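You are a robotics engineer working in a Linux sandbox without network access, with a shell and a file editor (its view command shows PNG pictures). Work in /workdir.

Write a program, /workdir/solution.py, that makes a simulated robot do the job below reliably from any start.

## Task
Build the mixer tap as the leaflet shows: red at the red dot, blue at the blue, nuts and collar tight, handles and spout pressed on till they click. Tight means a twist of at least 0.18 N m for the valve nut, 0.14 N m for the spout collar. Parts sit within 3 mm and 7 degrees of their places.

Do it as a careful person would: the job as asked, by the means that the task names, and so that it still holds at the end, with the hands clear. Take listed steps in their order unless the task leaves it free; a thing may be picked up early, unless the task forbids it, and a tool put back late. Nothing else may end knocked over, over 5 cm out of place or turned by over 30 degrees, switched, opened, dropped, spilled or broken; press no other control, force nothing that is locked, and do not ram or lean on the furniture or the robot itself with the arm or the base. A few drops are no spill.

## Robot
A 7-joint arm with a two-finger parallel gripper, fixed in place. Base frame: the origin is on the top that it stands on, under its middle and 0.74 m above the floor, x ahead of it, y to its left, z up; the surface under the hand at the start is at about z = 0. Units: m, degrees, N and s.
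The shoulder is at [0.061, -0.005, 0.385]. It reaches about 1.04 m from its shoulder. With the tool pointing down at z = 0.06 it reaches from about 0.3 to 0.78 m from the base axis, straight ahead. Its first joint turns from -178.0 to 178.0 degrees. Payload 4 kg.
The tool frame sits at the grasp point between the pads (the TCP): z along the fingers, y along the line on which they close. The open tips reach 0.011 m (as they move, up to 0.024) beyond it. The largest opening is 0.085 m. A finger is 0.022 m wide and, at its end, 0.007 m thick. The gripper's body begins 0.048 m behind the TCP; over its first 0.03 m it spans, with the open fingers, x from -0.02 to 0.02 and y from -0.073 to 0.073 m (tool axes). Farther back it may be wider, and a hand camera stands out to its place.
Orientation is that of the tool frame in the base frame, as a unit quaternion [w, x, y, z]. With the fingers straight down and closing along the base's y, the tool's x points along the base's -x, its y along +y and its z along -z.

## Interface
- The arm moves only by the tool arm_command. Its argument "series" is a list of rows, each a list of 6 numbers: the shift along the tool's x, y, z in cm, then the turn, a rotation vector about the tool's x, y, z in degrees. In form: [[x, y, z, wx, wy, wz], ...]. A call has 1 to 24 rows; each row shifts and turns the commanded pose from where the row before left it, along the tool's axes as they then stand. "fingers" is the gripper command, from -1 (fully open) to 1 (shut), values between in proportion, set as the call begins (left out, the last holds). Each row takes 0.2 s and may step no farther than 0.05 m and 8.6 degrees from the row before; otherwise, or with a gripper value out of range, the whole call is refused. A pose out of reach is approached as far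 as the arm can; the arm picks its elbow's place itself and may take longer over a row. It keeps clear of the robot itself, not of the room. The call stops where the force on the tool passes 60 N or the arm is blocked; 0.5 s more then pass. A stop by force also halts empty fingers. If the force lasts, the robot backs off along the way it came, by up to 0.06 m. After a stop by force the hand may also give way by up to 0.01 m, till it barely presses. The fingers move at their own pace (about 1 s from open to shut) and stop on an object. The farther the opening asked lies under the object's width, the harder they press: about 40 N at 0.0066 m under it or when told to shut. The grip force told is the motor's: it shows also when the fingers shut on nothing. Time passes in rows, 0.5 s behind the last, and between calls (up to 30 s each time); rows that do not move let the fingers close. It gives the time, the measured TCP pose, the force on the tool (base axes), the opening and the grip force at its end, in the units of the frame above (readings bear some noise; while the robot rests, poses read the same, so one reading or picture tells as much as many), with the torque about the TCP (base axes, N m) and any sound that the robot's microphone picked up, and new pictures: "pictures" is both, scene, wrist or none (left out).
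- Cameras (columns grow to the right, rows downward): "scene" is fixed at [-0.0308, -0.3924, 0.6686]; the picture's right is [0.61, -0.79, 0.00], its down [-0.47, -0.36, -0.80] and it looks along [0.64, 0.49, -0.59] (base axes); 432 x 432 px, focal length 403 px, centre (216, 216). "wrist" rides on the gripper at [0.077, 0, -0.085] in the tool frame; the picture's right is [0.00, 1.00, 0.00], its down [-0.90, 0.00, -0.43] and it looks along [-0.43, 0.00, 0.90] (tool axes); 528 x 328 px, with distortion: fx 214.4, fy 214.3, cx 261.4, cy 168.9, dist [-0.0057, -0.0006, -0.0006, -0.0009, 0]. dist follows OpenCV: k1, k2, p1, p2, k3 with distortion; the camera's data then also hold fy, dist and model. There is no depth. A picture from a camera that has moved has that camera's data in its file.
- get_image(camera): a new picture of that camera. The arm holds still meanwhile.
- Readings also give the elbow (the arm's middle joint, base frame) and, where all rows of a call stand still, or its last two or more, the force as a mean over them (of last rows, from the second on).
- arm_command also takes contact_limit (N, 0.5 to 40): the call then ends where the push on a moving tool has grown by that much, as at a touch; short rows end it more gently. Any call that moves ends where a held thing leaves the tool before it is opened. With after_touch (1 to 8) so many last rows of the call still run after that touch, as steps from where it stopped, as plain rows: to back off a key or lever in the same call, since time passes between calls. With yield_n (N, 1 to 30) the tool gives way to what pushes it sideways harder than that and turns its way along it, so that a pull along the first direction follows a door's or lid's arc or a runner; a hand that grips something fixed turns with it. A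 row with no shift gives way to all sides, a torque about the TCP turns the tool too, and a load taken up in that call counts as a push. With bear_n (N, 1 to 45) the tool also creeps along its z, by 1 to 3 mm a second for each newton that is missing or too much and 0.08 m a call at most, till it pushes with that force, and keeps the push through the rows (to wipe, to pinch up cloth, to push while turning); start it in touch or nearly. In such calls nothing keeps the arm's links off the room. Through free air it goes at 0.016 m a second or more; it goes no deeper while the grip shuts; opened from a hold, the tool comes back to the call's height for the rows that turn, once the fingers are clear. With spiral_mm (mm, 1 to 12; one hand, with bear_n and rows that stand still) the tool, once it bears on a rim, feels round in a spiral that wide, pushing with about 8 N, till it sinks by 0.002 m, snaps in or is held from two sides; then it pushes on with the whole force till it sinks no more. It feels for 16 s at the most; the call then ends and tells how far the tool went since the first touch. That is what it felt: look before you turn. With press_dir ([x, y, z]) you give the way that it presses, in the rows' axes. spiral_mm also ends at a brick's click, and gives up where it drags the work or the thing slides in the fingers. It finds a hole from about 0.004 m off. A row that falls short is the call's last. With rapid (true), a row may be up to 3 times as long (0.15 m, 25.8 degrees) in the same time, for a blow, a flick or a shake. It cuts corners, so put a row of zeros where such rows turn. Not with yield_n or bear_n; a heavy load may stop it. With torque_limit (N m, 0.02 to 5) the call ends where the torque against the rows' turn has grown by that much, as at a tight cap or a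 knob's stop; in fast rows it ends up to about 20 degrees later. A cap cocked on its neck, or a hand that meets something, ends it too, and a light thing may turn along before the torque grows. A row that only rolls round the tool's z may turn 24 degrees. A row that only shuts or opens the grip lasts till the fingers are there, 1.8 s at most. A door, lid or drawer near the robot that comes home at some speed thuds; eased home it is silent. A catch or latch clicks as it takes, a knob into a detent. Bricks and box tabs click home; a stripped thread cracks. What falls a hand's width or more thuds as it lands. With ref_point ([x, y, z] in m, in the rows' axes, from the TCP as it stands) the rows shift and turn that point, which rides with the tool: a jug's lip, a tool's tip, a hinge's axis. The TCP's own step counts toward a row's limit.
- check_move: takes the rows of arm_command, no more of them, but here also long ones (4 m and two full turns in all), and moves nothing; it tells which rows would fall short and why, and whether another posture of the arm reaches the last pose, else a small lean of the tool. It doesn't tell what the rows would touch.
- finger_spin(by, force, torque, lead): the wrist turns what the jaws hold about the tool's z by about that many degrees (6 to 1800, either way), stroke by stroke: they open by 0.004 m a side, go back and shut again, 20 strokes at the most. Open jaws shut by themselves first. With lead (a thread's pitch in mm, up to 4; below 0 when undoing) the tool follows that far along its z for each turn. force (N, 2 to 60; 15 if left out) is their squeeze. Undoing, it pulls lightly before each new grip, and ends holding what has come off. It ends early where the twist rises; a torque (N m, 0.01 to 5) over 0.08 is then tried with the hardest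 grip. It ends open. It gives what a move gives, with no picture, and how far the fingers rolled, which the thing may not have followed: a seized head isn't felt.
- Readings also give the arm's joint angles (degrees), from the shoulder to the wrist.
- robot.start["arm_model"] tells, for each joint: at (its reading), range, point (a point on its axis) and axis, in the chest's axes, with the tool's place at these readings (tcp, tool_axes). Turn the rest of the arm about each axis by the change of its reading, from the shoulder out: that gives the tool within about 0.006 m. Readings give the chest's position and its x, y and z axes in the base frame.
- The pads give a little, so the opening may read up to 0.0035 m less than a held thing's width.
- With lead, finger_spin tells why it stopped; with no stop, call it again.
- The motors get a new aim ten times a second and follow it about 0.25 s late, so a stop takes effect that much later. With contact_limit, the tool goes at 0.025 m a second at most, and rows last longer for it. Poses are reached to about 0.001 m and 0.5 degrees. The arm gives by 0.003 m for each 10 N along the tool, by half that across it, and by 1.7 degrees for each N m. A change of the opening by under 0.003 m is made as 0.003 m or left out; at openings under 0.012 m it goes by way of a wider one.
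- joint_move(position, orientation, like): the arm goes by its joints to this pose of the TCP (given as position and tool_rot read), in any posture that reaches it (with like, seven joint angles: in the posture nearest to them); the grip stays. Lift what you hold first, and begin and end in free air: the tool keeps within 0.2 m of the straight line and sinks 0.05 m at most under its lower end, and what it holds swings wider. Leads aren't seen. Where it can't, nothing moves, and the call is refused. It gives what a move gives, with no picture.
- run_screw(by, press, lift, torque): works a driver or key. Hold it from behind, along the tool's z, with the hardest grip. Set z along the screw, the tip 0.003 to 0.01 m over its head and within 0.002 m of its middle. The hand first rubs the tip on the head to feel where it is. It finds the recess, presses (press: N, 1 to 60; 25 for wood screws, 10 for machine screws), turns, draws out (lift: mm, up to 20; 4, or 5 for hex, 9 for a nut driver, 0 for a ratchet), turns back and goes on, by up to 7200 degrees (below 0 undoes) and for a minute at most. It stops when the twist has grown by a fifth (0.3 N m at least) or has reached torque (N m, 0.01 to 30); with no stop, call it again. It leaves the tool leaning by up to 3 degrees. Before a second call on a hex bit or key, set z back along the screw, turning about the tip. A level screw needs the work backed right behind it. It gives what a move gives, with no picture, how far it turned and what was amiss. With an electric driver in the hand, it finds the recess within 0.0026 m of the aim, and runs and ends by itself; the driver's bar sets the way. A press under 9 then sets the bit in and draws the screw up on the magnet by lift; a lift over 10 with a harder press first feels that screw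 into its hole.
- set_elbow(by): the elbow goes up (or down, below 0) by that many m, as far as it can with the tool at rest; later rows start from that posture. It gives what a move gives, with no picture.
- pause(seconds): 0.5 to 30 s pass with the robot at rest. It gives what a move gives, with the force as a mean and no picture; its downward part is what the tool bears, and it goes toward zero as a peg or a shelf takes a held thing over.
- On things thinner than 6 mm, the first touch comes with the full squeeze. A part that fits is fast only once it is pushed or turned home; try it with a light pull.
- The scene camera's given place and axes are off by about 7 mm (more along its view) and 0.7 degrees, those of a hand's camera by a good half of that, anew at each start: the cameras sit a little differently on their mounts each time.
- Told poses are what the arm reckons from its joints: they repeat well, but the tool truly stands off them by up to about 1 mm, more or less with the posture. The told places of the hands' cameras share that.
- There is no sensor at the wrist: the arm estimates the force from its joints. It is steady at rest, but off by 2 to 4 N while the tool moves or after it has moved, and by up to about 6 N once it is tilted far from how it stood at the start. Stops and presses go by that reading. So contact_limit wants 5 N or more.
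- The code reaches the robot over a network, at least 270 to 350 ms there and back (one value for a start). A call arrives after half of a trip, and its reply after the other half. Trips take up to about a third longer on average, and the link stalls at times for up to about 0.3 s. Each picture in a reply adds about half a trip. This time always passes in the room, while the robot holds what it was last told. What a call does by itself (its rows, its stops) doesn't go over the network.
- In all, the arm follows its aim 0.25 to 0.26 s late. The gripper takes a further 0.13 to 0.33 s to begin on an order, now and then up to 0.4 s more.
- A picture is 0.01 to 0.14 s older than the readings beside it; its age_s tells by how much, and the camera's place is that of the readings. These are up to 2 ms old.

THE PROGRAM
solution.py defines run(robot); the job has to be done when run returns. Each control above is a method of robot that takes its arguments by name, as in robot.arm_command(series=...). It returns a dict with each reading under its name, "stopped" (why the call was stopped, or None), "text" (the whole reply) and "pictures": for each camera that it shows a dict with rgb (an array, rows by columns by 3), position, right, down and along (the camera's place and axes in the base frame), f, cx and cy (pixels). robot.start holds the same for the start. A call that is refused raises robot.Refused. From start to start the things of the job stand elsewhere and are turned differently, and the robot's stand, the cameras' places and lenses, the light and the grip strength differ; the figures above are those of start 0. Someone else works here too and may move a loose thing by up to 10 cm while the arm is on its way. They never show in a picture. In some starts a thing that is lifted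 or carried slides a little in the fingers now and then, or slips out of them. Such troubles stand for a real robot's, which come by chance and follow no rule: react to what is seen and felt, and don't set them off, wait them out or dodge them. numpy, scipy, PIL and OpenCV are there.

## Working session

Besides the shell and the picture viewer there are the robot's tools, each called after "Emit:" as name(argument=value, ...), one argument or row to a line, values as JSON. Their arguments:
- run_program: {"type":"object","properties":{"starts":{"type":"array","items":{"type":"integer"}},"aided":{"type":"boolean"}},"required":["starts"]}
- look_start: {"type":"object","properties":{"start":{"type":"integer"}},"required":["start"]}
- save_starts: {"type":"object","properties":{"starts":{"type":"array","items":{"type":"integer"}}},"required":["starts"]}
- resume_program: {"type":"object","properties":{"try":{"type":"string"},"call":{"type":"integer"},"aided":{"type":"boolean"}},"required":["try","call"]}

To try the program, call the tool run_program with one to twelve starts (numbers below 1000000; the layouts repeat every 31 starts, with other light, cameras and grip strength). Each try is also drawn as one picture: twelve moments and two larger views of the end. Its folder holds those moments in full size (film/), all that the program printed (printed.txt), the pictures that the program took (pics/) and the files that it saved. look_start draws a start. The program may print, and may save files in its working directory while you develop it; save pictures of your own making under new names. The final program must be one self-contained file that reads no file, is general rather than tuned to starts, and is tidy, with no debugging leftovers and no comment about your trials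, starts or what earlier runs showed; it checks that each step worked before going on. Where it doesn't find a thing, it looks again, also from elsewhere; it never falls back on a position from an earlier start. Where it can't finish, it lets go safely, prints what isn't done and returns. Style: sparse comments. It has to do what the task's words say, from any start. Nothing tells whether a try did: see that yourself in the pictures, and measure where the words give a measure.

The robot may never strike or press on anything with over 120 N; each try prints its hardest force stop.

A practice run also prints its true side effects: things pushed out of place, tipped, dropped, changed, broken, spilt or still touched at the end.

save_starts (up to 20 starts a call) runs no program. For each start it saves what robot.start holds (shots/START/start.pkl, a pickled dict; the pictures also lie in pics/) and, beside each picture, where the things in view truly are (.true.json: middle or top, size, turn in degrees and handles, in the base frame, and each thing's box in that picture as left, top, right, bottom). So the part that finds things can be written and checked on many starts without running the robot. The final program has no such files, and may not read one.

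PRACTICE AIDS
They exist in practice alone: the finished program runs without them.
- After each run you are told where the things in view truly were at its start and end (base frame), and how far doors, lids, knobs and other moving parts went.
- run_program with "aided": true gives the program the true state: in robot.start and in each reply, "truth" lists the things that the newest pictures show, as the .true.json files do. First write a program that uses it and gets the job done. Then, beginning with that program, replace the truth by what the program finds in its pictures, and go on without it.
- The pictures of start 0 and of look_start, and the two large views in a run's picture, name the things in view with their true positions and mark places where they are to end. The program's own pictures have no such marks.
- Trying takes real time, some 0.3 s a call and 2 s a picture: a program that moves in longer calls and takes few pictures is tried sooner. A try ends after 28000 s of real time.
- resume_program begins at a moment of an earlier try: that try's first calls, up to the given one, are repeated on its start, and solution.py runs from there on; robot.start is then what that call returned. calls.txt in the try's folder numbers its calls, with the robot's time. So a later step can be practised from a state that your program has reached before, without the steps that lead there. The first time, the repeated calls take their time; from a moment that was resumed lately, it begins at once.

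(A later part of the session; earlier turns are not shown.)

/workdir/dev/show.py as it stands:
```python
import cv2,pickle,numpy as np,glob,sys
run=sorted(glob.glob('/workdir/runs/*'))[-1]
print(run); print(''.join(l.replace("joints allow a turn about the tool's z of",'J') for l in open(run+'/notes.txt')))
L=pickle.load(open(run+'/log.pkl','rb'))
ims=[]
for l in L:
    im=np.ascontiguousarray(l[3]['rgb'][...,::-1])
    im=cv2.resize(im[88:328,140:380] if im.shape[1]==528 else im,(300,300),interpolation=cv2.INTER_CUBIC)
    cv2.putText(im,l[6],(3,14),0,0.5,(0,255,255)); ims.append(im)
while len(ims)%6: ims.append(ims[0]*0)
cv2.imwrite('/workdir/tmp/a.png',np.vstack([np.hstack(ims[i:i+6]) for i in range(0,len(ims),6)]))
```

```bash
cd /workdir; python3 dev/show.py | cut -c1-220; python3 -c "
import cv2
a=cv2.imread('tmp/a.png');cv2.imwrite('tmp/a.png',a[-600:])"
```

```text
/workdir/runs/012_start3
updown [[-0.1, -0.1, 0.2], [-0.1, -0.4, 0.1], [0.3, -0.4, -0.1], [0.3, -0.5, 0.2], [-0.5, 0.1, 0.3]]
updown+0.3 [[-0.2, 0.0, -0.2], [0.1, -0.1, 0.6], [0.0, 0.3, 0.5], [0.2, 0.5, 0.6], [0.2, 0.9, 0.3], [-0.7, 1.7, 0.0], [0.2, 1.9, 0.2], [0.1, 1.9, -0.3]]
diag+0.3 [[-0.2, 0.6, -0.2], [-0.9, 0.3, 0.1], [0.2, 0.7, 0.2], [-0.8, 0.9, -0.4], [-0.5, 1.3, -0.5], [-0.4, 1.4, 0.1], [-0.4, 1.8, 0.1], [-0.5, 2.2, 0.0]]
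diagslow+0.3 [[-0.2, 0.2, -0.1], [-0.4, 0.2, 0.5], [-0.1, 0.9, 0.0], [-0.1, 0.8, 0.3], [0.3, 1.4, 0.3], [-0.3, 1.8, -0.3], [-0.3, 1.3, -0.1], [-0.5, 2.3, -0.2]]
wait [[-0.5, -0.0, 0.2], [-0.5, -0.0, 0.2], [-0.5, -0.0, 0.2]]
+0.5 [[-0.5, -0.0, 0.2], [-0.5, 0.1, 0.2], [-0.5, 1.1, 0.0], [-0.5, 1.1, 0.1], [0.1, 2.3, 0.0], [0.1, 2.2, 0.0], [0.4, 3.3, -0.1], [0.4, 3.2, -0.1]]
y+0.5 [[-0.8, -0.3, -0.1], [-0.8, -0.3, -0.1], [-1.9, -0.0, -0.4], [-1.9, -0.1, -0.3], [-2.6, -0.2, -0.4], [-3.1, -0.7, 0.0], [-3.1, -0.6, -0.1], [-4.0, -0.3, -0.2]]
   settle 4 [ 0.3     0.1    -0.2636]
grip spout bush 89.4 [0.3318, 0.4069, 0.0383] [-0.3, 0.2, 0.4] 0.022 27.1 | mean force: [-0.23, 0.11, 0.39] | J: [130.0, -320.0]
90.8 [0.3318, 0.4071, 0.1003] [0.3, 0.7, -1.3] 0.022 27.2 | J: [130.0, -320.0]
   TRUE held ([0.332, 0.407, 0.075], -107.0, 1, [0.062, 0.089])
   settle 4 [ 0.   0.2 -0.4]
ins 103.4 [0.5102, 0.2794, 0.0979] [0.4, -0.3, 0.8] 0.022 26.4 | J: [100.0, -340.0]
   settle 0 [0.1    0.     0.3696]
grip spout collar 115.3 [0.4055, 0.3959, 0.0256] [-0.4, 1.5, 0.7] 0.0375 50.3 | mean force: [-0.44, 1.22, 0.63] | J: [80.0, -360.0]
116.7 [0.4051, 0.3956, 0.1004] [0.1, 0.4, -0.5] 0.0375 49.8 | J: [80.0, -360.0]
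   TRUE held ([0.405, 0.395, 0.081], 104.0, 0, [0.074, 0.088])
   settle 5 [ 0.2  0.1 -0.5]
ins 129.6 [0.5103, 0.2801, 0.0969] [-0.9, -0.1, 0.9] 0.0375 49.6 | J: [100.0, -340.0] | stopped in row 6: the force on the tool changed by as much as was asked; the commanded pose now lies on the row's line, as far along
   TRUE in ([0.51, 0.28, 0.078], 104.0, 0, [0.071, 0.085])
turn 140.7 [0.5095, 0.2793, 0.096] [-1.9, -1.0, 2.3] 0.0387 23.3 | J: [60.0, -360.0]
[0.13, 0.03, -0.08] None -134.20513767386933
   TRUE t ([0.51, 0.28, 0.075], -39.0, 0, [0.068, 0.082])
turn 151.9 [0.5097, 0.2795, 0.0967] [-2.3, 0.3, 3.2] 0.0375 21.7 | J: [60.0, -360.0]
[-0.06, 0.1, 0.06] None -133.8436365595711
   TRUE t ([0.51, 0.28, 0.075], -180.0, 0, [0.068, 0.082])
turn 163.9 [0.5087, 0.2783, 0.0938] [-6.5, -2.5, 5.3] 0.0381 21.3 | J: [60.0, -360.0]
[0.19, 0.03, -0.02] None -133.5876758333268
   TRUE t ([0.51, 0.28, 0.074], 33.0, 0, [0.067, 0.081])
turn 176.4 [0.5091, 0.2787, 0.0938] [-9.2, -6.4, 5.6] 0.0375 19.6 | J: [60.0, -360.0]
[0.1, 0.27, -0.04] None -134.20465358459873
   TRUE t ([0.51, 0.28, 0.073], -119.0, 0, [0.066, 0.08])
turn 188.7 [0.5094, 0.2792, 0.0915] [-10.2, -7.2, 4.1] 0.0375 20.4 | J: [60.0, -360.0]
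[0.0, 0.21, 0.11] None -133.58790491605947
   TRUE t ([0.51, 0.28, 0.073], 91.0, 0, [0.066, 0.08])
turn 200.6 [0.5104, 0.2802, 0.0911] [-11.7, -5.8, 1.8] 0.0375 18.5 | J: [60.0, -360.0]
[0.0, 0.16, 0.0] None -133.69322259474092
   TRUE t ([0.51, 0.28, 0.072], -29.0, 0, [0.065, 0.079])
turn 214.0 [0.5105, 0.2801, 0.0923] [-11.9, -7.5, 2.9] 0.0375 22.6 | J: [60.0, -360.0]
[0.1, 0.1, 0.13] None -134.20489787868857
   TRUE t ([0.51, 0.28, 0.072], -119.0, 0, [0.065, 0.079])
turn 225.5 [0.5139, 0.2732, 0.0928] [0.1, -1.1, 0.3] 0.0387 26.7 | J: [130.0, -310.0] | stopped in row 7: the torque grew by the amount asked; the commanded pose is now the measured one
[0.01, -0.15, -0.02] stopped in row 7: the torque grew by the amount asked; the commanded pose is now the measured one -59.17844404788398
   TRUE t ([0.51, 0.28, 0.072], -120.0, 0, [0.065, 0.079])
tight 236.8 [0.5109, 0.2795, 0.0919] [0.1, -0.2, 1.2] 0.0384 49.7 | J: [160.0, -280.0]
[0.1, 0.04, -0.01] None -30.12875217067271
   TRUE t ([0.51, 0.28, 0.072], -160.0, 0, [0.065, 0.079])
tight 248.7 [0.5108, 0.2794, 0.0917] [0.7, 0.1, 0.4] 0.0381 50.2 | J: [160.0, -280.0]
[0.22, -0.06, 0.02] None -30.017798696806466
   TRUE t ([0.51, 0.28, 0.072], 163.0, 0, [0.065, 0.079])
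tight 260.4 [0.5098, 0.2801, 0.0922] [-1.3, 0.0, 0.4] 0.0387 47.9 | J: [100.0, -340.0]
[0.03, 0.05, 0.5] None -89.35167996826834
   TRUE t ([0.51, 0.28, 0.071], 90.0, 0, [0.064, 0.078])
tight 273.5 [0.5098, 0.28, 0.0923] [0.3, -0.1, 0.1] 0.0387 49.1 | J: [100.0, -340.0]
[0.12, 0.01, 0.47] None -89.10890338201634
   TRUE t ([0.51, 0.28, 0.071], 90.0, 0, [0.064, 0.078])
   TRUE pre ([0.528, 0.401, 0.089], -102.0, 1, [0.006, 0.173])
   settle 1 [ 0.2 -0.1 -0.9]
   TRUE pre ([0.528, 0.401, 0.089], -102.0, 1, [0.006, 0.173])
288.0 [0.5733, 0.3909, 0.1285] [-0.2, 0.1, -0.1] 0.0161 49.4 | mean force: [-0.18, 0.17, -0.04] | J: [150.0, -240.0]
   TRUE grip ([0.528, 0.401, 0.089], -102.0, 1, [0.006, 0.173])
291.6 [0.5736, 0.3905, 0.1801] [0.3, 0.0, -1.7] 0.0161 49.5 | J: [150.0, -240.0]
   TRUE held ([0.528, 0.401, 0.221], -102.0, 1, [0.138, 0.304])
{'name': 'spout block', 'centre': [0.574, 0.391, 0.024], 'size': [0.07, 0.07, 0.048], 'yaw': -12.0, 'tilt': 0, 'foot_top_z': [0.0, 0.048]}
   settle 3 [ 0.2  0.1 -0.4]
   TRUE above ([0.51, 0.233, 0.168], 0.0, 1, [0.085, 0.252])
ins 305.7 [0.5108, 0.2797, 0.1686] [-1.0, 0.6, 0.4] 0.0161 49.4 | J: [280.0, -160.0] | stopped in row 15: the force on the tool changed by as much as was asked; the commanded pose now lies on the row's line, as far along
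   TRUE in ([0.51, 0.233, 0.13], -1.0, 1, [0.047, 0.213])
bear 308.8 [0.5112, 0.2798, 0.1684] [-2.7, -0.2, 9.3] 0.0161 50.0 | mean force: [-2.56, -0.33, 8.81] | J: [280.0, -160.0]
   TRUE bear ([0.51, 0.233, 0.13], -1.0, 1, [0.047, 0.213])
bear 311.8 [0.512, 0.28, 0.1682] [-4.5, -2.1, 19.3] 0.0161 49.5 | mean force: [-4.26, -1.84, 18.1] | J: [280.0, -160.0]
   TRUE bear ([0.511, 0.233, 0.129], -1.0, 1, [0.047, 0.212])
bear 314.8 [0.51, 0.2811, 0.1669] [-7.4, -2.2, 28.9] 0.0161 49.5 | mean force: [-7.24, -2.45, 27.77] | J: [280.0, -160.0] | heard: snap
   TRUE bear ([0.509, 0.234, 0.129], -1.0, 0, [0.047, 0.211])
bear 317.7 [0.5103, 0.2818, 0.159] [-9.7, -2.0, 28.9] 0.0161 49.6 | mean force: [-11.17, -3.32, 35.01] | J: [280.0, -160.0]
   TRUE bear ([0.509, 0.234, 0.129], -1.0, 0, [0.047, 0.211])
open 320.3 [0.5102, 0.2818, 0.1589] [0.0, -0.1, 0.8] 0.0496 0.0 | mean force: [-0.21, 0.02, 0.86] | J: [280.0, -160.0]
   TRUE rel ([0.509, 0.234, 0.129], -1.0, 0, [0.047, 0.211])
```

View /workdir/tmp/a.png

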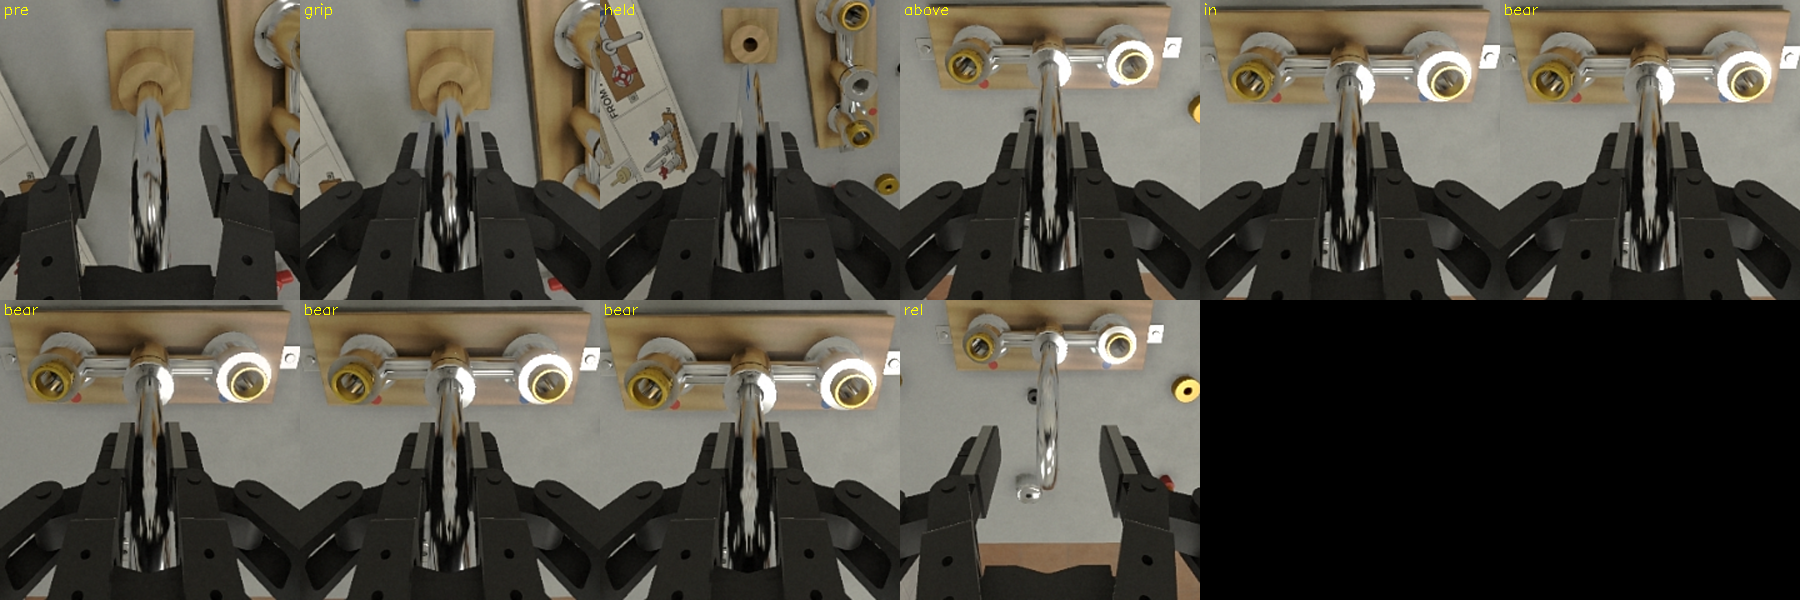

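```bash
cd /workdir && ls -la . src dev tmp runs | head -100 && cat src/10_base.py src/20_kit.py
```

```text
.:
total 48
drwxr-xr-x  9 agent agent 4096 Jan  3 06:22 .
drwxr-xr-x 22 root  root  4096 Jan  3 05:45 ..
drwxr-xr-x  2 agent agent 4096 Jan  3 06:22 dev
drwxr-xr-x  2 agent agent 4096 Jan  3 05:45 pics
drwxr-xr-x 12 agent agent 4096 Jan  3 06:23 runs
drwxr-xr-x 33 agent agent 4096 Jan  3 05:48 shots
-rw-r--r--  1 agent agent 8268 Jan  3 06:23 solution.py
drwxr-xr-x  2 agent agent 4096 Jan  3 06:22 src
drwxr-xr-x  3 agent agent 4096 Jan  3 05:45 start0
drwxr-xr-x  2 agent agent 4096 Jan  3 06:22 tmp

dev:
total 28
drwxr-xr-x 2 agent agent 4096 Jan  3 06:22 .
drwxr-xr-x 9 agent agent 4096 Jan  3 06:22 ..
-rw-r--r-- 1 agent agent 5605 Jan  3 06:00 explib.py
-rw-r--r-- 1 agent agent 1227 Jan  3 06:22 lib.py
-rw-r--r-- 1 agent agent  623 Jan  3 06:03 show.py
-rw-r--r-- 1 agent agent 2603 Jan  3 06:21 vis0.py

runs:
total 48
drwxr-xr-x 12 agent agent 4096 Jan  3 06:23 .
drwxr-xr-x  9 agent agent 4096 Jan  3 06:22 ..
drwxr-xr-x  3 agent agent 4096 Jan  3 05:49 003_start1
drwxr-xr-x  4 agent agent 4096 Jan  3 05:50 004_start3
drwxr-xr-x  4 agent agent 4096 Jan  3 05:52 005_start3
drwxr-xr-x  4 agent agent 4096 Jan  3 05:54 006_start3
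drwxr-xr-x  4 agent agent 4096 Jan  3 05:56 007_start3
drwxr-xr-x  4 agent agent 4096 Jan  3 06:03 008_start3
drwxr-xr-x  4 agent agent 4096 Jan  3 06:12 009_start3
drwxr-xr-x  4 agent agent 4096 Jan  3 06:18 010_start3
drwxr-xr-x  4 agent agent 4096 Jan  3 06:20 011_start3
drwxr-xr-x  4 agent agent 4096 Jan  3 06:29 012_start3

src:
total 28
drwxr-xr-x 2 agent agent 4096 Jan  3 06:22 .
drwxr-xr-x 9 agent agent 4096 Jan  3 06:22 ..
-rw-r--r-- 1 agent agent 5818 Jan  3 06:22 10_base.py
-rw-r--r-- 1 agent agent  998 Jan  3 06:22 20_kit.py
-rw-r--r-- 1 agent agent 7657 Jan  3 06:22 30_shot.py

tmp:
total 14556
drwxr-xr-x 2 agent agent    4096 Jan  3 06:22 .
drwxr-xr-x 9 agent agent    4096 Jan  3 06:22 ..
-rw-r--r-- 1 agent agent 1357332 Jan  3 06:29 a.png
-rw-r--r-- 1 agent agent 1144658 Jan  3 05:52 b.png
-rw-r--r-- 1 agent agent     200 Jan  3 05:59 m3.npy
-rw-r--r-- 1 agent agent     184 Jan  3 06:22 m3b.npy
-rw-r--r-- 1 agent agent 3085015 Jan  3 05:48 scenes0.png
-rw-r--r-- 1 agent agent 3344501 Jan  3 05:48 scenes12.png
-rw-r--r-- 1 agent agent 3101866 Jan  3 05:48 scenes24.png
-rw-r--r-- 1 agent agent    3031 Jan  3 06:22 t.py
-rw-r--r-- 1 agent agent 2838517 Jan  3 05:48 wrists.png
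"""Builds the mixer tap in the leaflet's order: seals, cartridges, nuts, bush, collar, shrouds,
handles, spout. Lengths are in metres, angles in degrees."""
from dataclasses import dataclass

import cv2
import numpy as np
from scipy import ndimage
from scipy.optimize import least_squares, linear_sum_assignment
from scipy.spatial.transform import Rotation

EX, EY, UP = np.eye(3)


class Trouble(Exception):
    """A step did not work out."""


# ---------------------------------------------------------------- geometry

def unit(v):
    return v / np.maximum(np.linalg.norm(v, axis=-1, keepdims=True), 1e-12)


def wrap(angle, period=360.0):
    return (angle + period / 2) % period - period / 2


def heading(v):
    return float(np.degrees(np.arctan2(v[1], v[0])))


def angle_between(a, b):
    return float(np.degrees(np.arccos(np.clip(unit(a) @ unit(b), -1, 1))))


def turn(axis, angle):
    return Rotation.from_rotvec(np.asarray(axis, float) * np.radians(angle)).as_matrix()


def lattice(*axes):
    return np.stack(np.meshgrid(*axes, indexing="ij"), -1).reshape(-1, len(axes)).astype(float)


def span(low, high, step):
    return np.linspace(low, high, int(np.ceil((high - low) / step - 1e-9)) + 1)


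class Pose:
    def __init__(self, p=(0, 0, 0), R=None):
        self.p = np.array(p, float)
        self.R = np.eye(3) if R is None else np.array(R, float)

    def __matmul__(self, other):
        return Pose(self.out(other.p), self.R @ other.R)

    def out(self, points):
        return np.asarray(points) @ self.R.T + self.p

    def into(self, points):
        return (np.asarray(points) - self.p) @ self.R

    def inverse(self):
        return Pose(-self.p @ self.R, self.R.T)

    def shifted(self, shift):
        return Pose(self.p + shift, self.R)

    def at_height(self, z):
        return Pose([self.p[0], self.p[1], z], self.R)

    def turned(self, axis, angle, about=None):
        about = self.p if about is None else about
        R = turn(axis, angle)
        return Pose(about + R @ (self.p - about), R @ self.R)

    def gap(self, other):
        """Distance and angle to another pose."""
        angle = np.degrees(Rotation.from_matrix(self.R.T @ other.R).magnitude())
        return np.linalg.norm(other.p - self.p), angle

    @property
    def yaw(self):
        return heading(self.R[:, 0])


def standing(xy, z=0.0, yaw=0.0):
    return Pose([xy[0], xy[1], z], turn(UP, yaw))


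def hanging(xy, z, yaw):
    """A tool pose with the fingers straight down and the camera towards yaw."""
    return Pose([xy[0], xy[1], z], turn(UP, yaw) @ np.diag([1.0, -1.0, -1.0]))


class Shape:
    """Edge model of a thing: circles (radius, centre), rods (radius, from, to), straight edges."""

    def __init__(self, circles=(), rods=(), lines=()):
        def point(v):
            return UP * v if np.isscalar(v) else np.array(v, float)
        self.circles = [(r, point(c)) for r, c in circles]
        self.rods = [(r, point(a), point(b)) for r, a, b in rods]
        self.lines = [(point(a), point(b)) for a, b in lines]

    def outline(self, eye, step):
        """Points and tangents of the edges that are seen from eye, in the thing's own frame."""
        points, tangents, lines = [], [], list(self.lines)
        for r, centre in self.circles:
            a = np.linspace(0, 2 * np.pi, max(8, int(2 * np.pi * r / step)), endpoint=False)
            points.append(centre + r * np.c_[np.cos(a), np.sin(a), 0 * a])
            tangents.append(np.c_[-np.sin(a), np.cos(a), 0 * a])
        for r, a, b in self.rods:
            side = r * unit(np.cross(b - a, eye - a))
            lines += [(a + side, b + side), (a - side, b - side)]
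        for a, b in lines:
            n = max(1, round(np.linalg.norm(b - a) / step))
            points.append(a + np.outer((np.arange(n) + 0.5) / n, b - a))
            tangents.append(np.tile(unit(b - a), (n, 1)))
        points, tangents = np.vstack(points), np.vstack(tangents)
        seen = ~self.hides(points, eye)
        return points[seen], tangents[seen]

    def hides(self, points, eye, grow=-0.0003):
        """Which points have one of the rods between them and eye."""
        ray = unit(eye - points)
        hidden = np.zeros(len(points), bool)
        for r, a, b in self.rods:
            axis = unit(b - a)
            height, climb = (points - a) @ axis, ray @ axis + 1e-9
            offset, drift = points - a - np.outer(height, axis), ray - np.outer(climb, axis)
            speed = (drift ** 2).sum(1) + 1e-12
            nearest = -(offset * drift).sum(1) / speed
            chord = nearest ** 2 - ((offset ** 2).sum(1) - (r + grow) ** 2) / speed
            half = np.sqrt(np.maximum(chord, 0))
            ends = np.sort([(-grow - height) / climb,
                            (np.linalg.norm(b - a) + grow - height) / climb], axis=0)
            enter = np.maximum(np.maximum(nearest - half, ends[0]), 0)
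            hidden |= enter < np.minimum(nearest + half, ends[1])
        return hidden

    def skin(self, step=0.006):
        """Points on the rods' surfaces."""
        points = []
        for r, a, b in self.rods:
            u = unit(np.cross(b - a, [0.3, 0.5, 0.8]))
            v = unit(np.cross(b - a, u))
            angles = np.linspace(0, 2 * np.pi, max(8, int(2 * np.pi * r / step)), endpoint=False)
            ring = r * (np.outer(np.cos(angles), u) + np.outer(np.sin(angles), v))
            points += [a + t * unit(b - a) + ring for t in span(0, np.linalg.norm(b - a), step)]
            points += [a + ring[::2] / 2, b + ring[::2] / 2]
        return np.vstack(points)


def loop(corners):
    return list(zip(corners, corners[1:] + corners[:1]))


def rectangle(half_x, half_y, z):
    return loop([(-half_x, -half_y, z), (half_x, -half_y, z), (half_x, half_y, z), (-half_x, half_y, z)])


# ---------------------------------------------------------------- the hand

FULL_OPENING = 0.085


def tip_reach(opening):
    """How far the finger tips stand beyond the TCP; they swing on links."""
    return np.sqrt(0.0575 ** 2 - (opening / 2 - 0.0055) ** 2) - 0.0332


def finger_boxes(opening):
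    """Pads, links and palm as (low, high) corners in the tool frame."""
    tip, inner = tip_reach(opening), opening / 2
    boxes = [((-0.02, -0.07, -0.11), (0.02, 0.07, -0.048))]
    for half, near, far, back, front in ((0.011, inner, inner + 0.008, tip - 0.02, tip),
                                         (0.011, inner, inner + 0.014, tip - 0.04, tip - 0.02),
                                         (0.02, inner, inner + 0.031, tip - 0.058, tip - 0.038),
                                         (0.02, inner / 2, min(inner + 0.045, 0.074), -0.06, tip - 0.055)):
        boxes += [((-half, near, back), (half, far, front)), ((-half, -far, back), (half, -near, front))]
    return boxes
```

```bash
cd /workdir && cat src/30_shot.py dev/lib.py dev/explib.py dev/show.py
```

```text
# ---------------------------------------------------------------- pictures

class Shot:
    """A picture and its camera; mount corrects the told place, axes and focal length."""

    def __init__(self, picture, mount=None, tool=None, opening=None):
        self.picture, self.tool, self.opening = picture, tool, opening
        self.told = Pose(picture["position"], np.c_[picture["right"], picture["down"], picture["along"]])
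        self.centre = np.array([picture["cx"], picture["cy"]], float)
        self.dist = np.array(picture.get("dist", np.zeros(5)), float)
        self.remount(np.zeros(7) if mount is None else mount)
        self.rgb = cv2.GaussianBlur(np.asarray(picture["rgb"], np.float32), (0, 0), 0.6)
        self.open = self._not_hand(7 if mount is None else 2)
        self.dx = cv2.Sobel(self.rgb, cv2.CV_32F, 1, 0) / 8
        self.dy = cv2.Sobel(self.rgb, cv2.CV_32F, 0, 1) / 8
        xx, xy, yy = (self.dx ** 2).sum(2), (self.dx * self.dy).sum(2), (self.dy ** 2).sum(2)
        self.grain = 3 * np.sqrt(np.median((xx + yy)[self.open > 0])) + 1.5
        scale = self.open / (xx + yy + self.grain ** 2)
        self.busy = (xx + yy) * scale
        self.edge = np.dstack([(xx - yy) * scale, 2 * xy * scale])
        self.colour = self._colours()

    def remount(self, mount):
        self.eye = self.told @ Pose(mount[:3], Rotation.from_rotvec(mount[3:6]).as_matrix())
        f = self.picture["f"]
        self.focal = np.array([f, self.picture.get("fy", f)]) * (1 + mount[6])

    def _not_hand(self, margin):
        mask = np.ones(self.rgb.shape[:2], np.uint8)
        if self.tool is not None:
            for low, high in finger_boxes(self.opening):
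                corners = self.pixels(self.tool.out(lattice(*zip(low, high))))
                cv2.fillConvexPoly(mask, cv2.convexHull(np.rint(corners).astype(np.int32)), 0)
        return cv2.erode(mask, np.ones((2 * margin + 1,) * 2, np.uint8)).astype(np.float32)

    def _colours(self):
        """How much each pixel is of each colour, against the grey of the table."""
        pixels = self.rgb[self.open > 0][::7]
        dull = pixels[np.ptp(pixels, axis=1) <= 0.25 * pixels.max(1)]
        grey = np.median(dull if len(dull) > 100 else pixels, axis=0)
        r, g, b = np.moveaxis((self.rgb + 4) / (grey + 4), 2, 0)
        top = np.maximum(np.maximum(r, g), b)

        def ramp(value, low, high):
            return np.clip((value - low) / (high - low), 0, 1)
        yellow = (g - b) / (g + b)
        warm = ramp((g - b) / np.maximum(r - b, 0.01), 0.3, 0.45)
        tint = ramp(1 - np.minimum(np.minimum(r, g), b) / top, 0.25, 0.45)
        dark = ramp(top, 0.7, 0.5)
        return {"red": ramp((r - g) / (r + g), 0.12, 0.25) * (1 - warm),
                "blue": ramp((b - r) / (b + r), 0.1, 0.25),
                "brass": ramp(yellow, 0.15, 0.35) * warm,
                "wood": ramp(yellow, 0.06, 0.15) * warm,
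                "black": dark * (1 - tint),
                "pale": (1 - dark) * (1 - tint)}

    def pixels(self, points):
        q = self.eye.into(points)
        depth = np.maximum(q[..., 2], 1e-3)
        x, y = np.clip(q[..., 0] / depth, -2.5, 2.5), np.clip(q[..., 1] / depth, -2.5, 2.5)
        k1, k2, p1, p2, k3 = self.dist
        rr = x * x + y * y
        gain = 1 + rr * (k1 + rr * (k2 + rr * k3))
        return np.stack([x * gain + 2 * p1 * x * y + p2 * (rr + 2 * x * x),
                         y * gain + p1 * (rr + 2 * y * y) + 2 * p2 * x * y], -1) * self.focal + self.centre

    def normals(self, points, tangents):
        along = unit(self.pixels(points + 1e-4 * tangents) - self.pixels(points))
        return np.c_[-along[:, 1], along[:, 0]]

    def pixel_size(self, point):
        return max(self.eye.into(point)[2], 0.02) / self.focal[0]

    def read(self, layer, points):
        return sample(layer, self.pixels(points))

    def sees(self, points):
        return self.read(self.open, points) > 0.99


def sample(layer, pixels):
    flat = np.asarray(pixels, np.float32).reshape(-1, 2)
    block = np.pad(flat, ((0, -len(flat) % 256), (0, 0))).reshape(-1, 256, 2)
    values = cv2.remap(layer, block, None, cv2.INTER_LINEAR).reshape(-1, *layer.shape[2:])
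    return values[:len(flat)].reshape(np.shape(pixels)[:-1] + layer.shape[2:])


def edge_scores(shot, shape, pose, shifts, spacing=2.0):
    """How well the picture's edges follow the outline at each shift, and how much of it is in view."""
    points, tangents = shape.outline(pose.into(shot.eye.p), spacing * shot.pixel_size(pose.p))
    points = pose.out(points)
    n = shot.normals(points, tangents @ pose.R.T)
    pixels = shot.pixels(points + shifts[:, None])
    agree = (sample(shot.edge, pixels) * np.c_[n[:, 0] ** 2 - n[:, 1] ** 2, 2 * n[:, 0] * n[:, 1]]).sum(2)
    return agree.mean(1), sample(shot.open, pixels).mean(1)


def search(shots, shape, poses, shifts, spacing=2.0):
    """The best of the poses, each tried at all shifts, and its score."""
    best = (poses[0], -1.0)
    for pose in poses:
        agree, seen = np.sum([edge_scores(s, shape, pose, shifts, spacing) for s in shots], axis=0)
        scores = agree / np.maximum(seen, 0.6)
        if scores.max() > best[1]:
            best = (pose.shifted(shifts[scores.argmax()]), float(scores.max()))
    return best


def level_shifts(reach, step):
    return lattice(span(-reach, reach, step), span(-reach, reach, step), [0])


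def match(shots, shape, pose):
    return search(shots, shape, [pose], np.zeros((1, 3)))[1]


def trace(shot, shape, pose, reach):
    """Pairs outline points with the picture's nearest edges: points, pixels, normals, weights."""
    points, tangents = shape.outline(pose.into(shot.eye.p), 1.5 * shot.pixel_size(pose.p))
    pixels = shot.pixels(pose.out(points))
    normals = shot.normals(pose.out(points), tangents @ pose.R.T)
    offsets = span(-reach, reach, 0.5)
    probes = pixels[:, None] + offsets[:, None] * normals[:, None]
    across = (sample(shot.dx, probes) * normals[:, None, :1] + sample(shot.dy, probes) * normals[:, None, 1:])
    slope = ndimage.gaussian_filter1d(np.linalg.norm(across, axis=2), 0.8, axis=1, mode="nearest")
    before, here, after = slope[:, :-2], slope[:, 1:-1], slope[:, 2:]
    peaks = ((here > before) & (here >= after)) * here ** 2 / (here ** 2 + (2 * shot.grain) ** 2)
    row = np.arange(len(points))
    col = (peaks * np.exp(-(offsets[1:-1] / reach) ** 2)).argmax(1)
    a, b, c = before[row, col], here[row, col], after[row, col]
    offset = offsets[1:-1][col] + np.clip(0.25 * (c - a) / np.maximum(2 * b - a - c, 1e-6), -0.5, 0.5)
    found = pixels + offset[:, None] * normals
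    return points, found, normals, peaks[row, col] * (sample(shot.open, found) > 0.99)


def misfit(shot, pose, pairs):
    points, found, normals, weights = pairs
    return ((shot.pixels(pose.out(points)) - found) * normals).sum(1) * weights


def refine(shots, shape, pose, slides=(EX, EY), spins=(), about=None):
    """Fits the pose to the edges, sliding along and spinning about the given axes only."""
    def moved(x):
        new = pose
        for axis, angle in zip(spins, x[len(slides):]):
            new = new.turned(axis, angle, about)
        return new.shifted(x[:len(slides)] @ np.array(slides) / 1000)

    x = np.zeros(len(slides) + len(spins))
    for reach in (3.0, 2.0, 2.0):
        pairs = [trace(s, shape, moved(x), reach) for s in shots]

        def residuals(x):
            new = moved(x)
            return np.concatenate([misfit(s, new, p) for s, p in zip(shots, pairs)] + [0.02 * x])
        x = least_squares(residuals, x, loss="cauchy", f_scale=0.5, max_nfev=12).x
    return moved(x)


import glob,sys,pickle,json,time
for _f in sorted(glob.glob('/workdir/src/*.py')): exec(compile(open(_f).read(),_f,'exec'))
np.set_printoptions(precision=4,suppress=True,linewidth=200)
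def save(n,im): cv2.imwrite('/workdir/tmp/'+n+'.png',np.ascontiguousarray(im[...,::-1]) if im.ndim==3 else im)
def grid(ims,n):
    ims=list(ims)
    while len(ims)%n: ims.append(ims[0]*0)
    return np.vstack([np.hstack(ims[i:i+n]) for i in range(0,len(ims),n)])
def toolpose(p,q): return Pose(p,Rotation.from_quat([q[1],q[2],q[3],q[0]]).as_matrix())
def draw(shot,items,centre=None,half=40,k=4,text=''):
    im=shot.picture['rgb']
    if centre is None: o=np.zeros(2);size=(int(im.shape[1]*k),int(im.shape[0]*k))
    else: o=np.rint(shot.pixels(centre))-half;size=(int(2*half*k),)*2
    out=cv2.warpAffine(im,np.array([[k,0,-o[0]*k],[0,k,-o[1]*k]],float),size,flags=cv2.INTER_CUBIC)
    for shape,pose in items:
        P,T=shape.outline(pose.into(shot.eye.p),max(1.5,5/k)*shot.pixel_size(pose.p)); P=pose.out(P)
        for (u,v),s in zip((shot.pixels(P)-o)*k,shot.sees(P)):
            if s: cv2.circle(out,(int(round(u*4)),int(round(v*4))),2,(0,255,0),-1,cv2.LINE_AA,2)
    cv2.putText(out,text,(2,12),0,0.42,(255,255,0))
    return out
import numpy as np, cv2, pickle, json
from scipy.spatial.transform import Rotation as Ro
np.set_printoptions(precision=4,suppress=True,linewidth=200)
def q2R(q): return Ro.from_quat([q[1],q[2],q[3],q[0]]).as_matrix()
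def R2q(R):
    q=Ro.from_matrix(R).as_quat(); return [float(q[3]),float(q[0]),float(q[1]),float(q[2])]
def Rz(a): return Ro.from_euler('z',a,degrees=True).as_matrix()
DOWN=np.diag([-1.,1.,-1.])
def down(a): return Rz(a)@DOWN
CAMP=np.array([0.0777,-0.0018,-0.084])
CAMR=np.array([[0,1,0],[-0.9026,0,-0.4305],[-0.4305,0,0.9026]]).T
class Arm:
    def __init__(s,robot):
        s.r=robot; s.take(robot.start)
    def take(s,d):
        s.d=d; s.p=np.array(d['position']); s.R=q2R(d['tool_rot']); return d
    def rows(s,p,R,step=0.045,ang=8):
        p=np.array(p,float)
        rv=Ro.from_matrix(s.R.T@R).as_rotvec()
        n=int(max(1,np.ceil(np.linalg.norm(p-s.p)/step),np.ceil(np.degrees(np.linalg.norm(rv))/ang)))
        out=[];Rc=s.R.copy();dR=Ro.from_rotvec(rv/n).as_matrix()
        for i in range(n):
            out.append([float(x) for x in np.r_[Rc.T@(p-s.p)/n*100,np.degrees(rv)/n]]);Rc=Rc@dR
        return out
    def go(s,p,R=None,step=0.045,**kw):
        if R is None:R=s.R
        rows=s.rows(p,R,step)
        while rows:
            d=s.take(s.r.arm_command(series=rows[:24],**kw));rows=rows[24:]
            if d['stopped']: print('stopped',d['stopped']);break
        return d
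    def grip(s,w):
        return s.take(s.r.arm_command(series=[[0]*6],fingers=float(np.clip(1-2*w/0.085,-1,1))))
    def look(s,c,along,right):
        along=np.array(along,float);along/=np.linalg.norm(along)
        right=np.array(right,float);right-=along*(right@along);right/=np.linalg.norm(right)
        R=np.c_[right,np.cross(along,right),along]@CAMR.T
        U,_,V=np.linalg.svd(R);R=U@V
        return np.array(c)-R@CAMP,R
SH=np.array([0.06,0.])
def az(p): return np.degrees(np.arctan2(p[1]-SH[1],p[0]-SH[0]))
def home(a,p,j7=0):
    R=down(az(p)+180+j7)
    return a.take(a.r.joint_move(position=[float(x) for x in p],orientation=R2q(R),like=[float(az(p)),25,0,90,0,65,j7]))
def truth(d,name):
    t=d['truth']
    if isinstance(t,dict): t=t.get('things',t)
    return [x for x in t if x['name']==name]
def wrap(a,per=360): return (a+per/2)%per-per/2
def split(p,R):
    a=az(p); Rl=Rz(-a)@R
    ax=np.cross([0,0,-1],Rl[:,2]); n=np.linalg.norm(ax)
    lean=ax/n*np.arctan2(n,-Rl[2,2]) if n>1e-9 else np.zeros(3)
    U=Ro.from_rotvec(-lean).as_matrix()@Rl
    return np.array([np.hypot(*(np.array(p[:2])-SH)),a,p[2],np.degrees(np.arctan2(U[1,0],U[0,0])),lean[0],lean[1]])
def join(c):
    return np.r_[SH+c[0]*Rz(c[1])[:2,0],c[2]],Rz(c[1])@Ro.from_rotvec([c[4],c[5],0]).as_matrix()@down(180+c[3])
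def follow(s,poses,**kw):
    rows=[];p,R=s.p,s.R
    for p2,R2 in poses:
        rows.append([float(x) for x in np.r_[R.T@(p2-p)*100,Ro.from_matrix(R.T@R2).as_rotvec(degrees=True)]]);p,R=p2,R2
    while rows:
        d=s.take(s.r.arm_command(series=rows[:24],**kw));rows=rows[24:]
        if d['stopped'] or 'out of reach' in d['text']: note('stopped',d['stopped'],d['text']);break
    return d
def swing(s,p,R=None,**kw):
    if R is None:R=s.R
    c0=split(s.p,s.R);c1=split(p,R)
    if abs(c0[3])>150 and c0[3]*s.d['joint angles'][6]<0: c0[3]-=360*np.sign(c0[3])
    n=1
    while True:
        P=[join(c0+(c1-c0)*t) for t in np.linspace(0,1,n+1)]
        if all(np.linalg.norm(a[0]-b[0])<0.047 and Ro.from_matrix(a[1].T@b[1]).magnitude()<np.radians(8.3) for a,b in zip(P,P[1:])): break
        n+=1
    return follow(s,P[1:],**kw)
Arm.swing=swing
def note(*a):
    with open('notes.txt','a') as f: print(*a,file=f)
def brief(d):
    skip=('t:','position','tool_rot','force:','ft_torque','width','grasp_force','joint angles','elbow','chest','truth')
    return ' '.join(str(d.get(k)) for k in ('t','position','force','width','grasp_force'))+' | '+' | '.join(l for l in d['text'].split('\n') if not l.startswith(skip))
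def tip(w): return 0.0108+np.sqrt(0.0575**2-(w/2-0.0055)**2)-0.044
class X(Arm):
    def __init__(s,robot):
        super().__init__(robot); s.log=[]; s.T=robot.start.get('truth')
    def snap(s,tag,name=None,cam='wrist'):
        d=s.r.get_image(camera=cam); s.T=d['truth']; s.log.append((s.d['position'],s.d['tool_rot'],s.d['joint angles'],d['pictures'][cam],d['truth'],s.d['width'],tag))
        pickle.dump(s.log,open('log.pkl','wb'))
        if name:
            t=s.near(name); note('   TRUE',tag,t and (t['centre'],t['yaw'],t['tilt'],t['foot_top_z']))
    def near(s,name,p=None):
        p=s.p if p is None else p
        c=[t for t in s.T if t['name']==name]
        return min(c,key=lambda t:np.linalg.norm(np.array(t['centre'][:2])-p[:2])) if c else None
    def over(s,xy,z,R,h=0.24):
        if s.p[2]<h-0.01: s.go(np.r_[s.p[:2],h])
        s.swing(np.r_[xy,h],R); s.go(np.r_[xy,z],R)
    def settle(s,p,R,tol=0.0004):
        for i in range(6):
            e=p-s.p
            if np.linalg.norm(e[:2])<tol and abs(e[2])<0.001: break
            s.go(s.p+e*0.6,R)
        note('   settle',i,(p-s.p)*1e3)
    def pick(s,name,xy,w,ztip,R,squeeze=None):
        s.over(xy,0.09,R); s.grip(w+0.02); s.snap('pre'); xy=np.array(s.near(name)['centre'][:2])
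        p=np.r_[xy,ztip+tip(w)]; s.go(p,R); s.settle(p,R)
        note('grip',name,brief(s.grip(0 if squeeze is None else w-squeeze))); s.go(np.r_[xy,0.1],R); note(brief(s.d)); s.snap('held',name)
    def cmd(s,tag,series,**kw):
        d=s.take(s.r.arm_command(series=series,**kw)); note(tag,brief(d)); return d
S=np.array([(0.4356,0.2797),(0.5107,0.2796),(0.5858,0.2795)]);TOP=0.075
Z=[[0]*6]
import cv2,pickle,numpy as np,glob,sys
run=sorted(glob.glob('/workdir/runs/*'))[-1]
print(run); print(''.join(l.replace("joints allow a turn about the tool's z of",'J') for l in open(run+'/notes.txt')))
L=pickle.load(open(run+'/log.pkl','rb'))
ims=[]
for l in L:
    im=np.ascontiguousarray(l[3]['rgb'][...,::-1])
    im=cv2.resize(im[88:328,140:380] if im.shape[1]==528 else im,(300,300),interpolation=cv2.INTER_CUBIC)
    cv2.putText(im,l[6],(3,14),0,0.5,(0,255,255)); ims.append(im)
while len(ims)%6: ims.append(ims[0]*0)
cv2.imwrite('/workdir/tmp/a.png',np.vstack([np.hstack(ims[i:i+6]) for i in range(0,len(ims),6)]))
```

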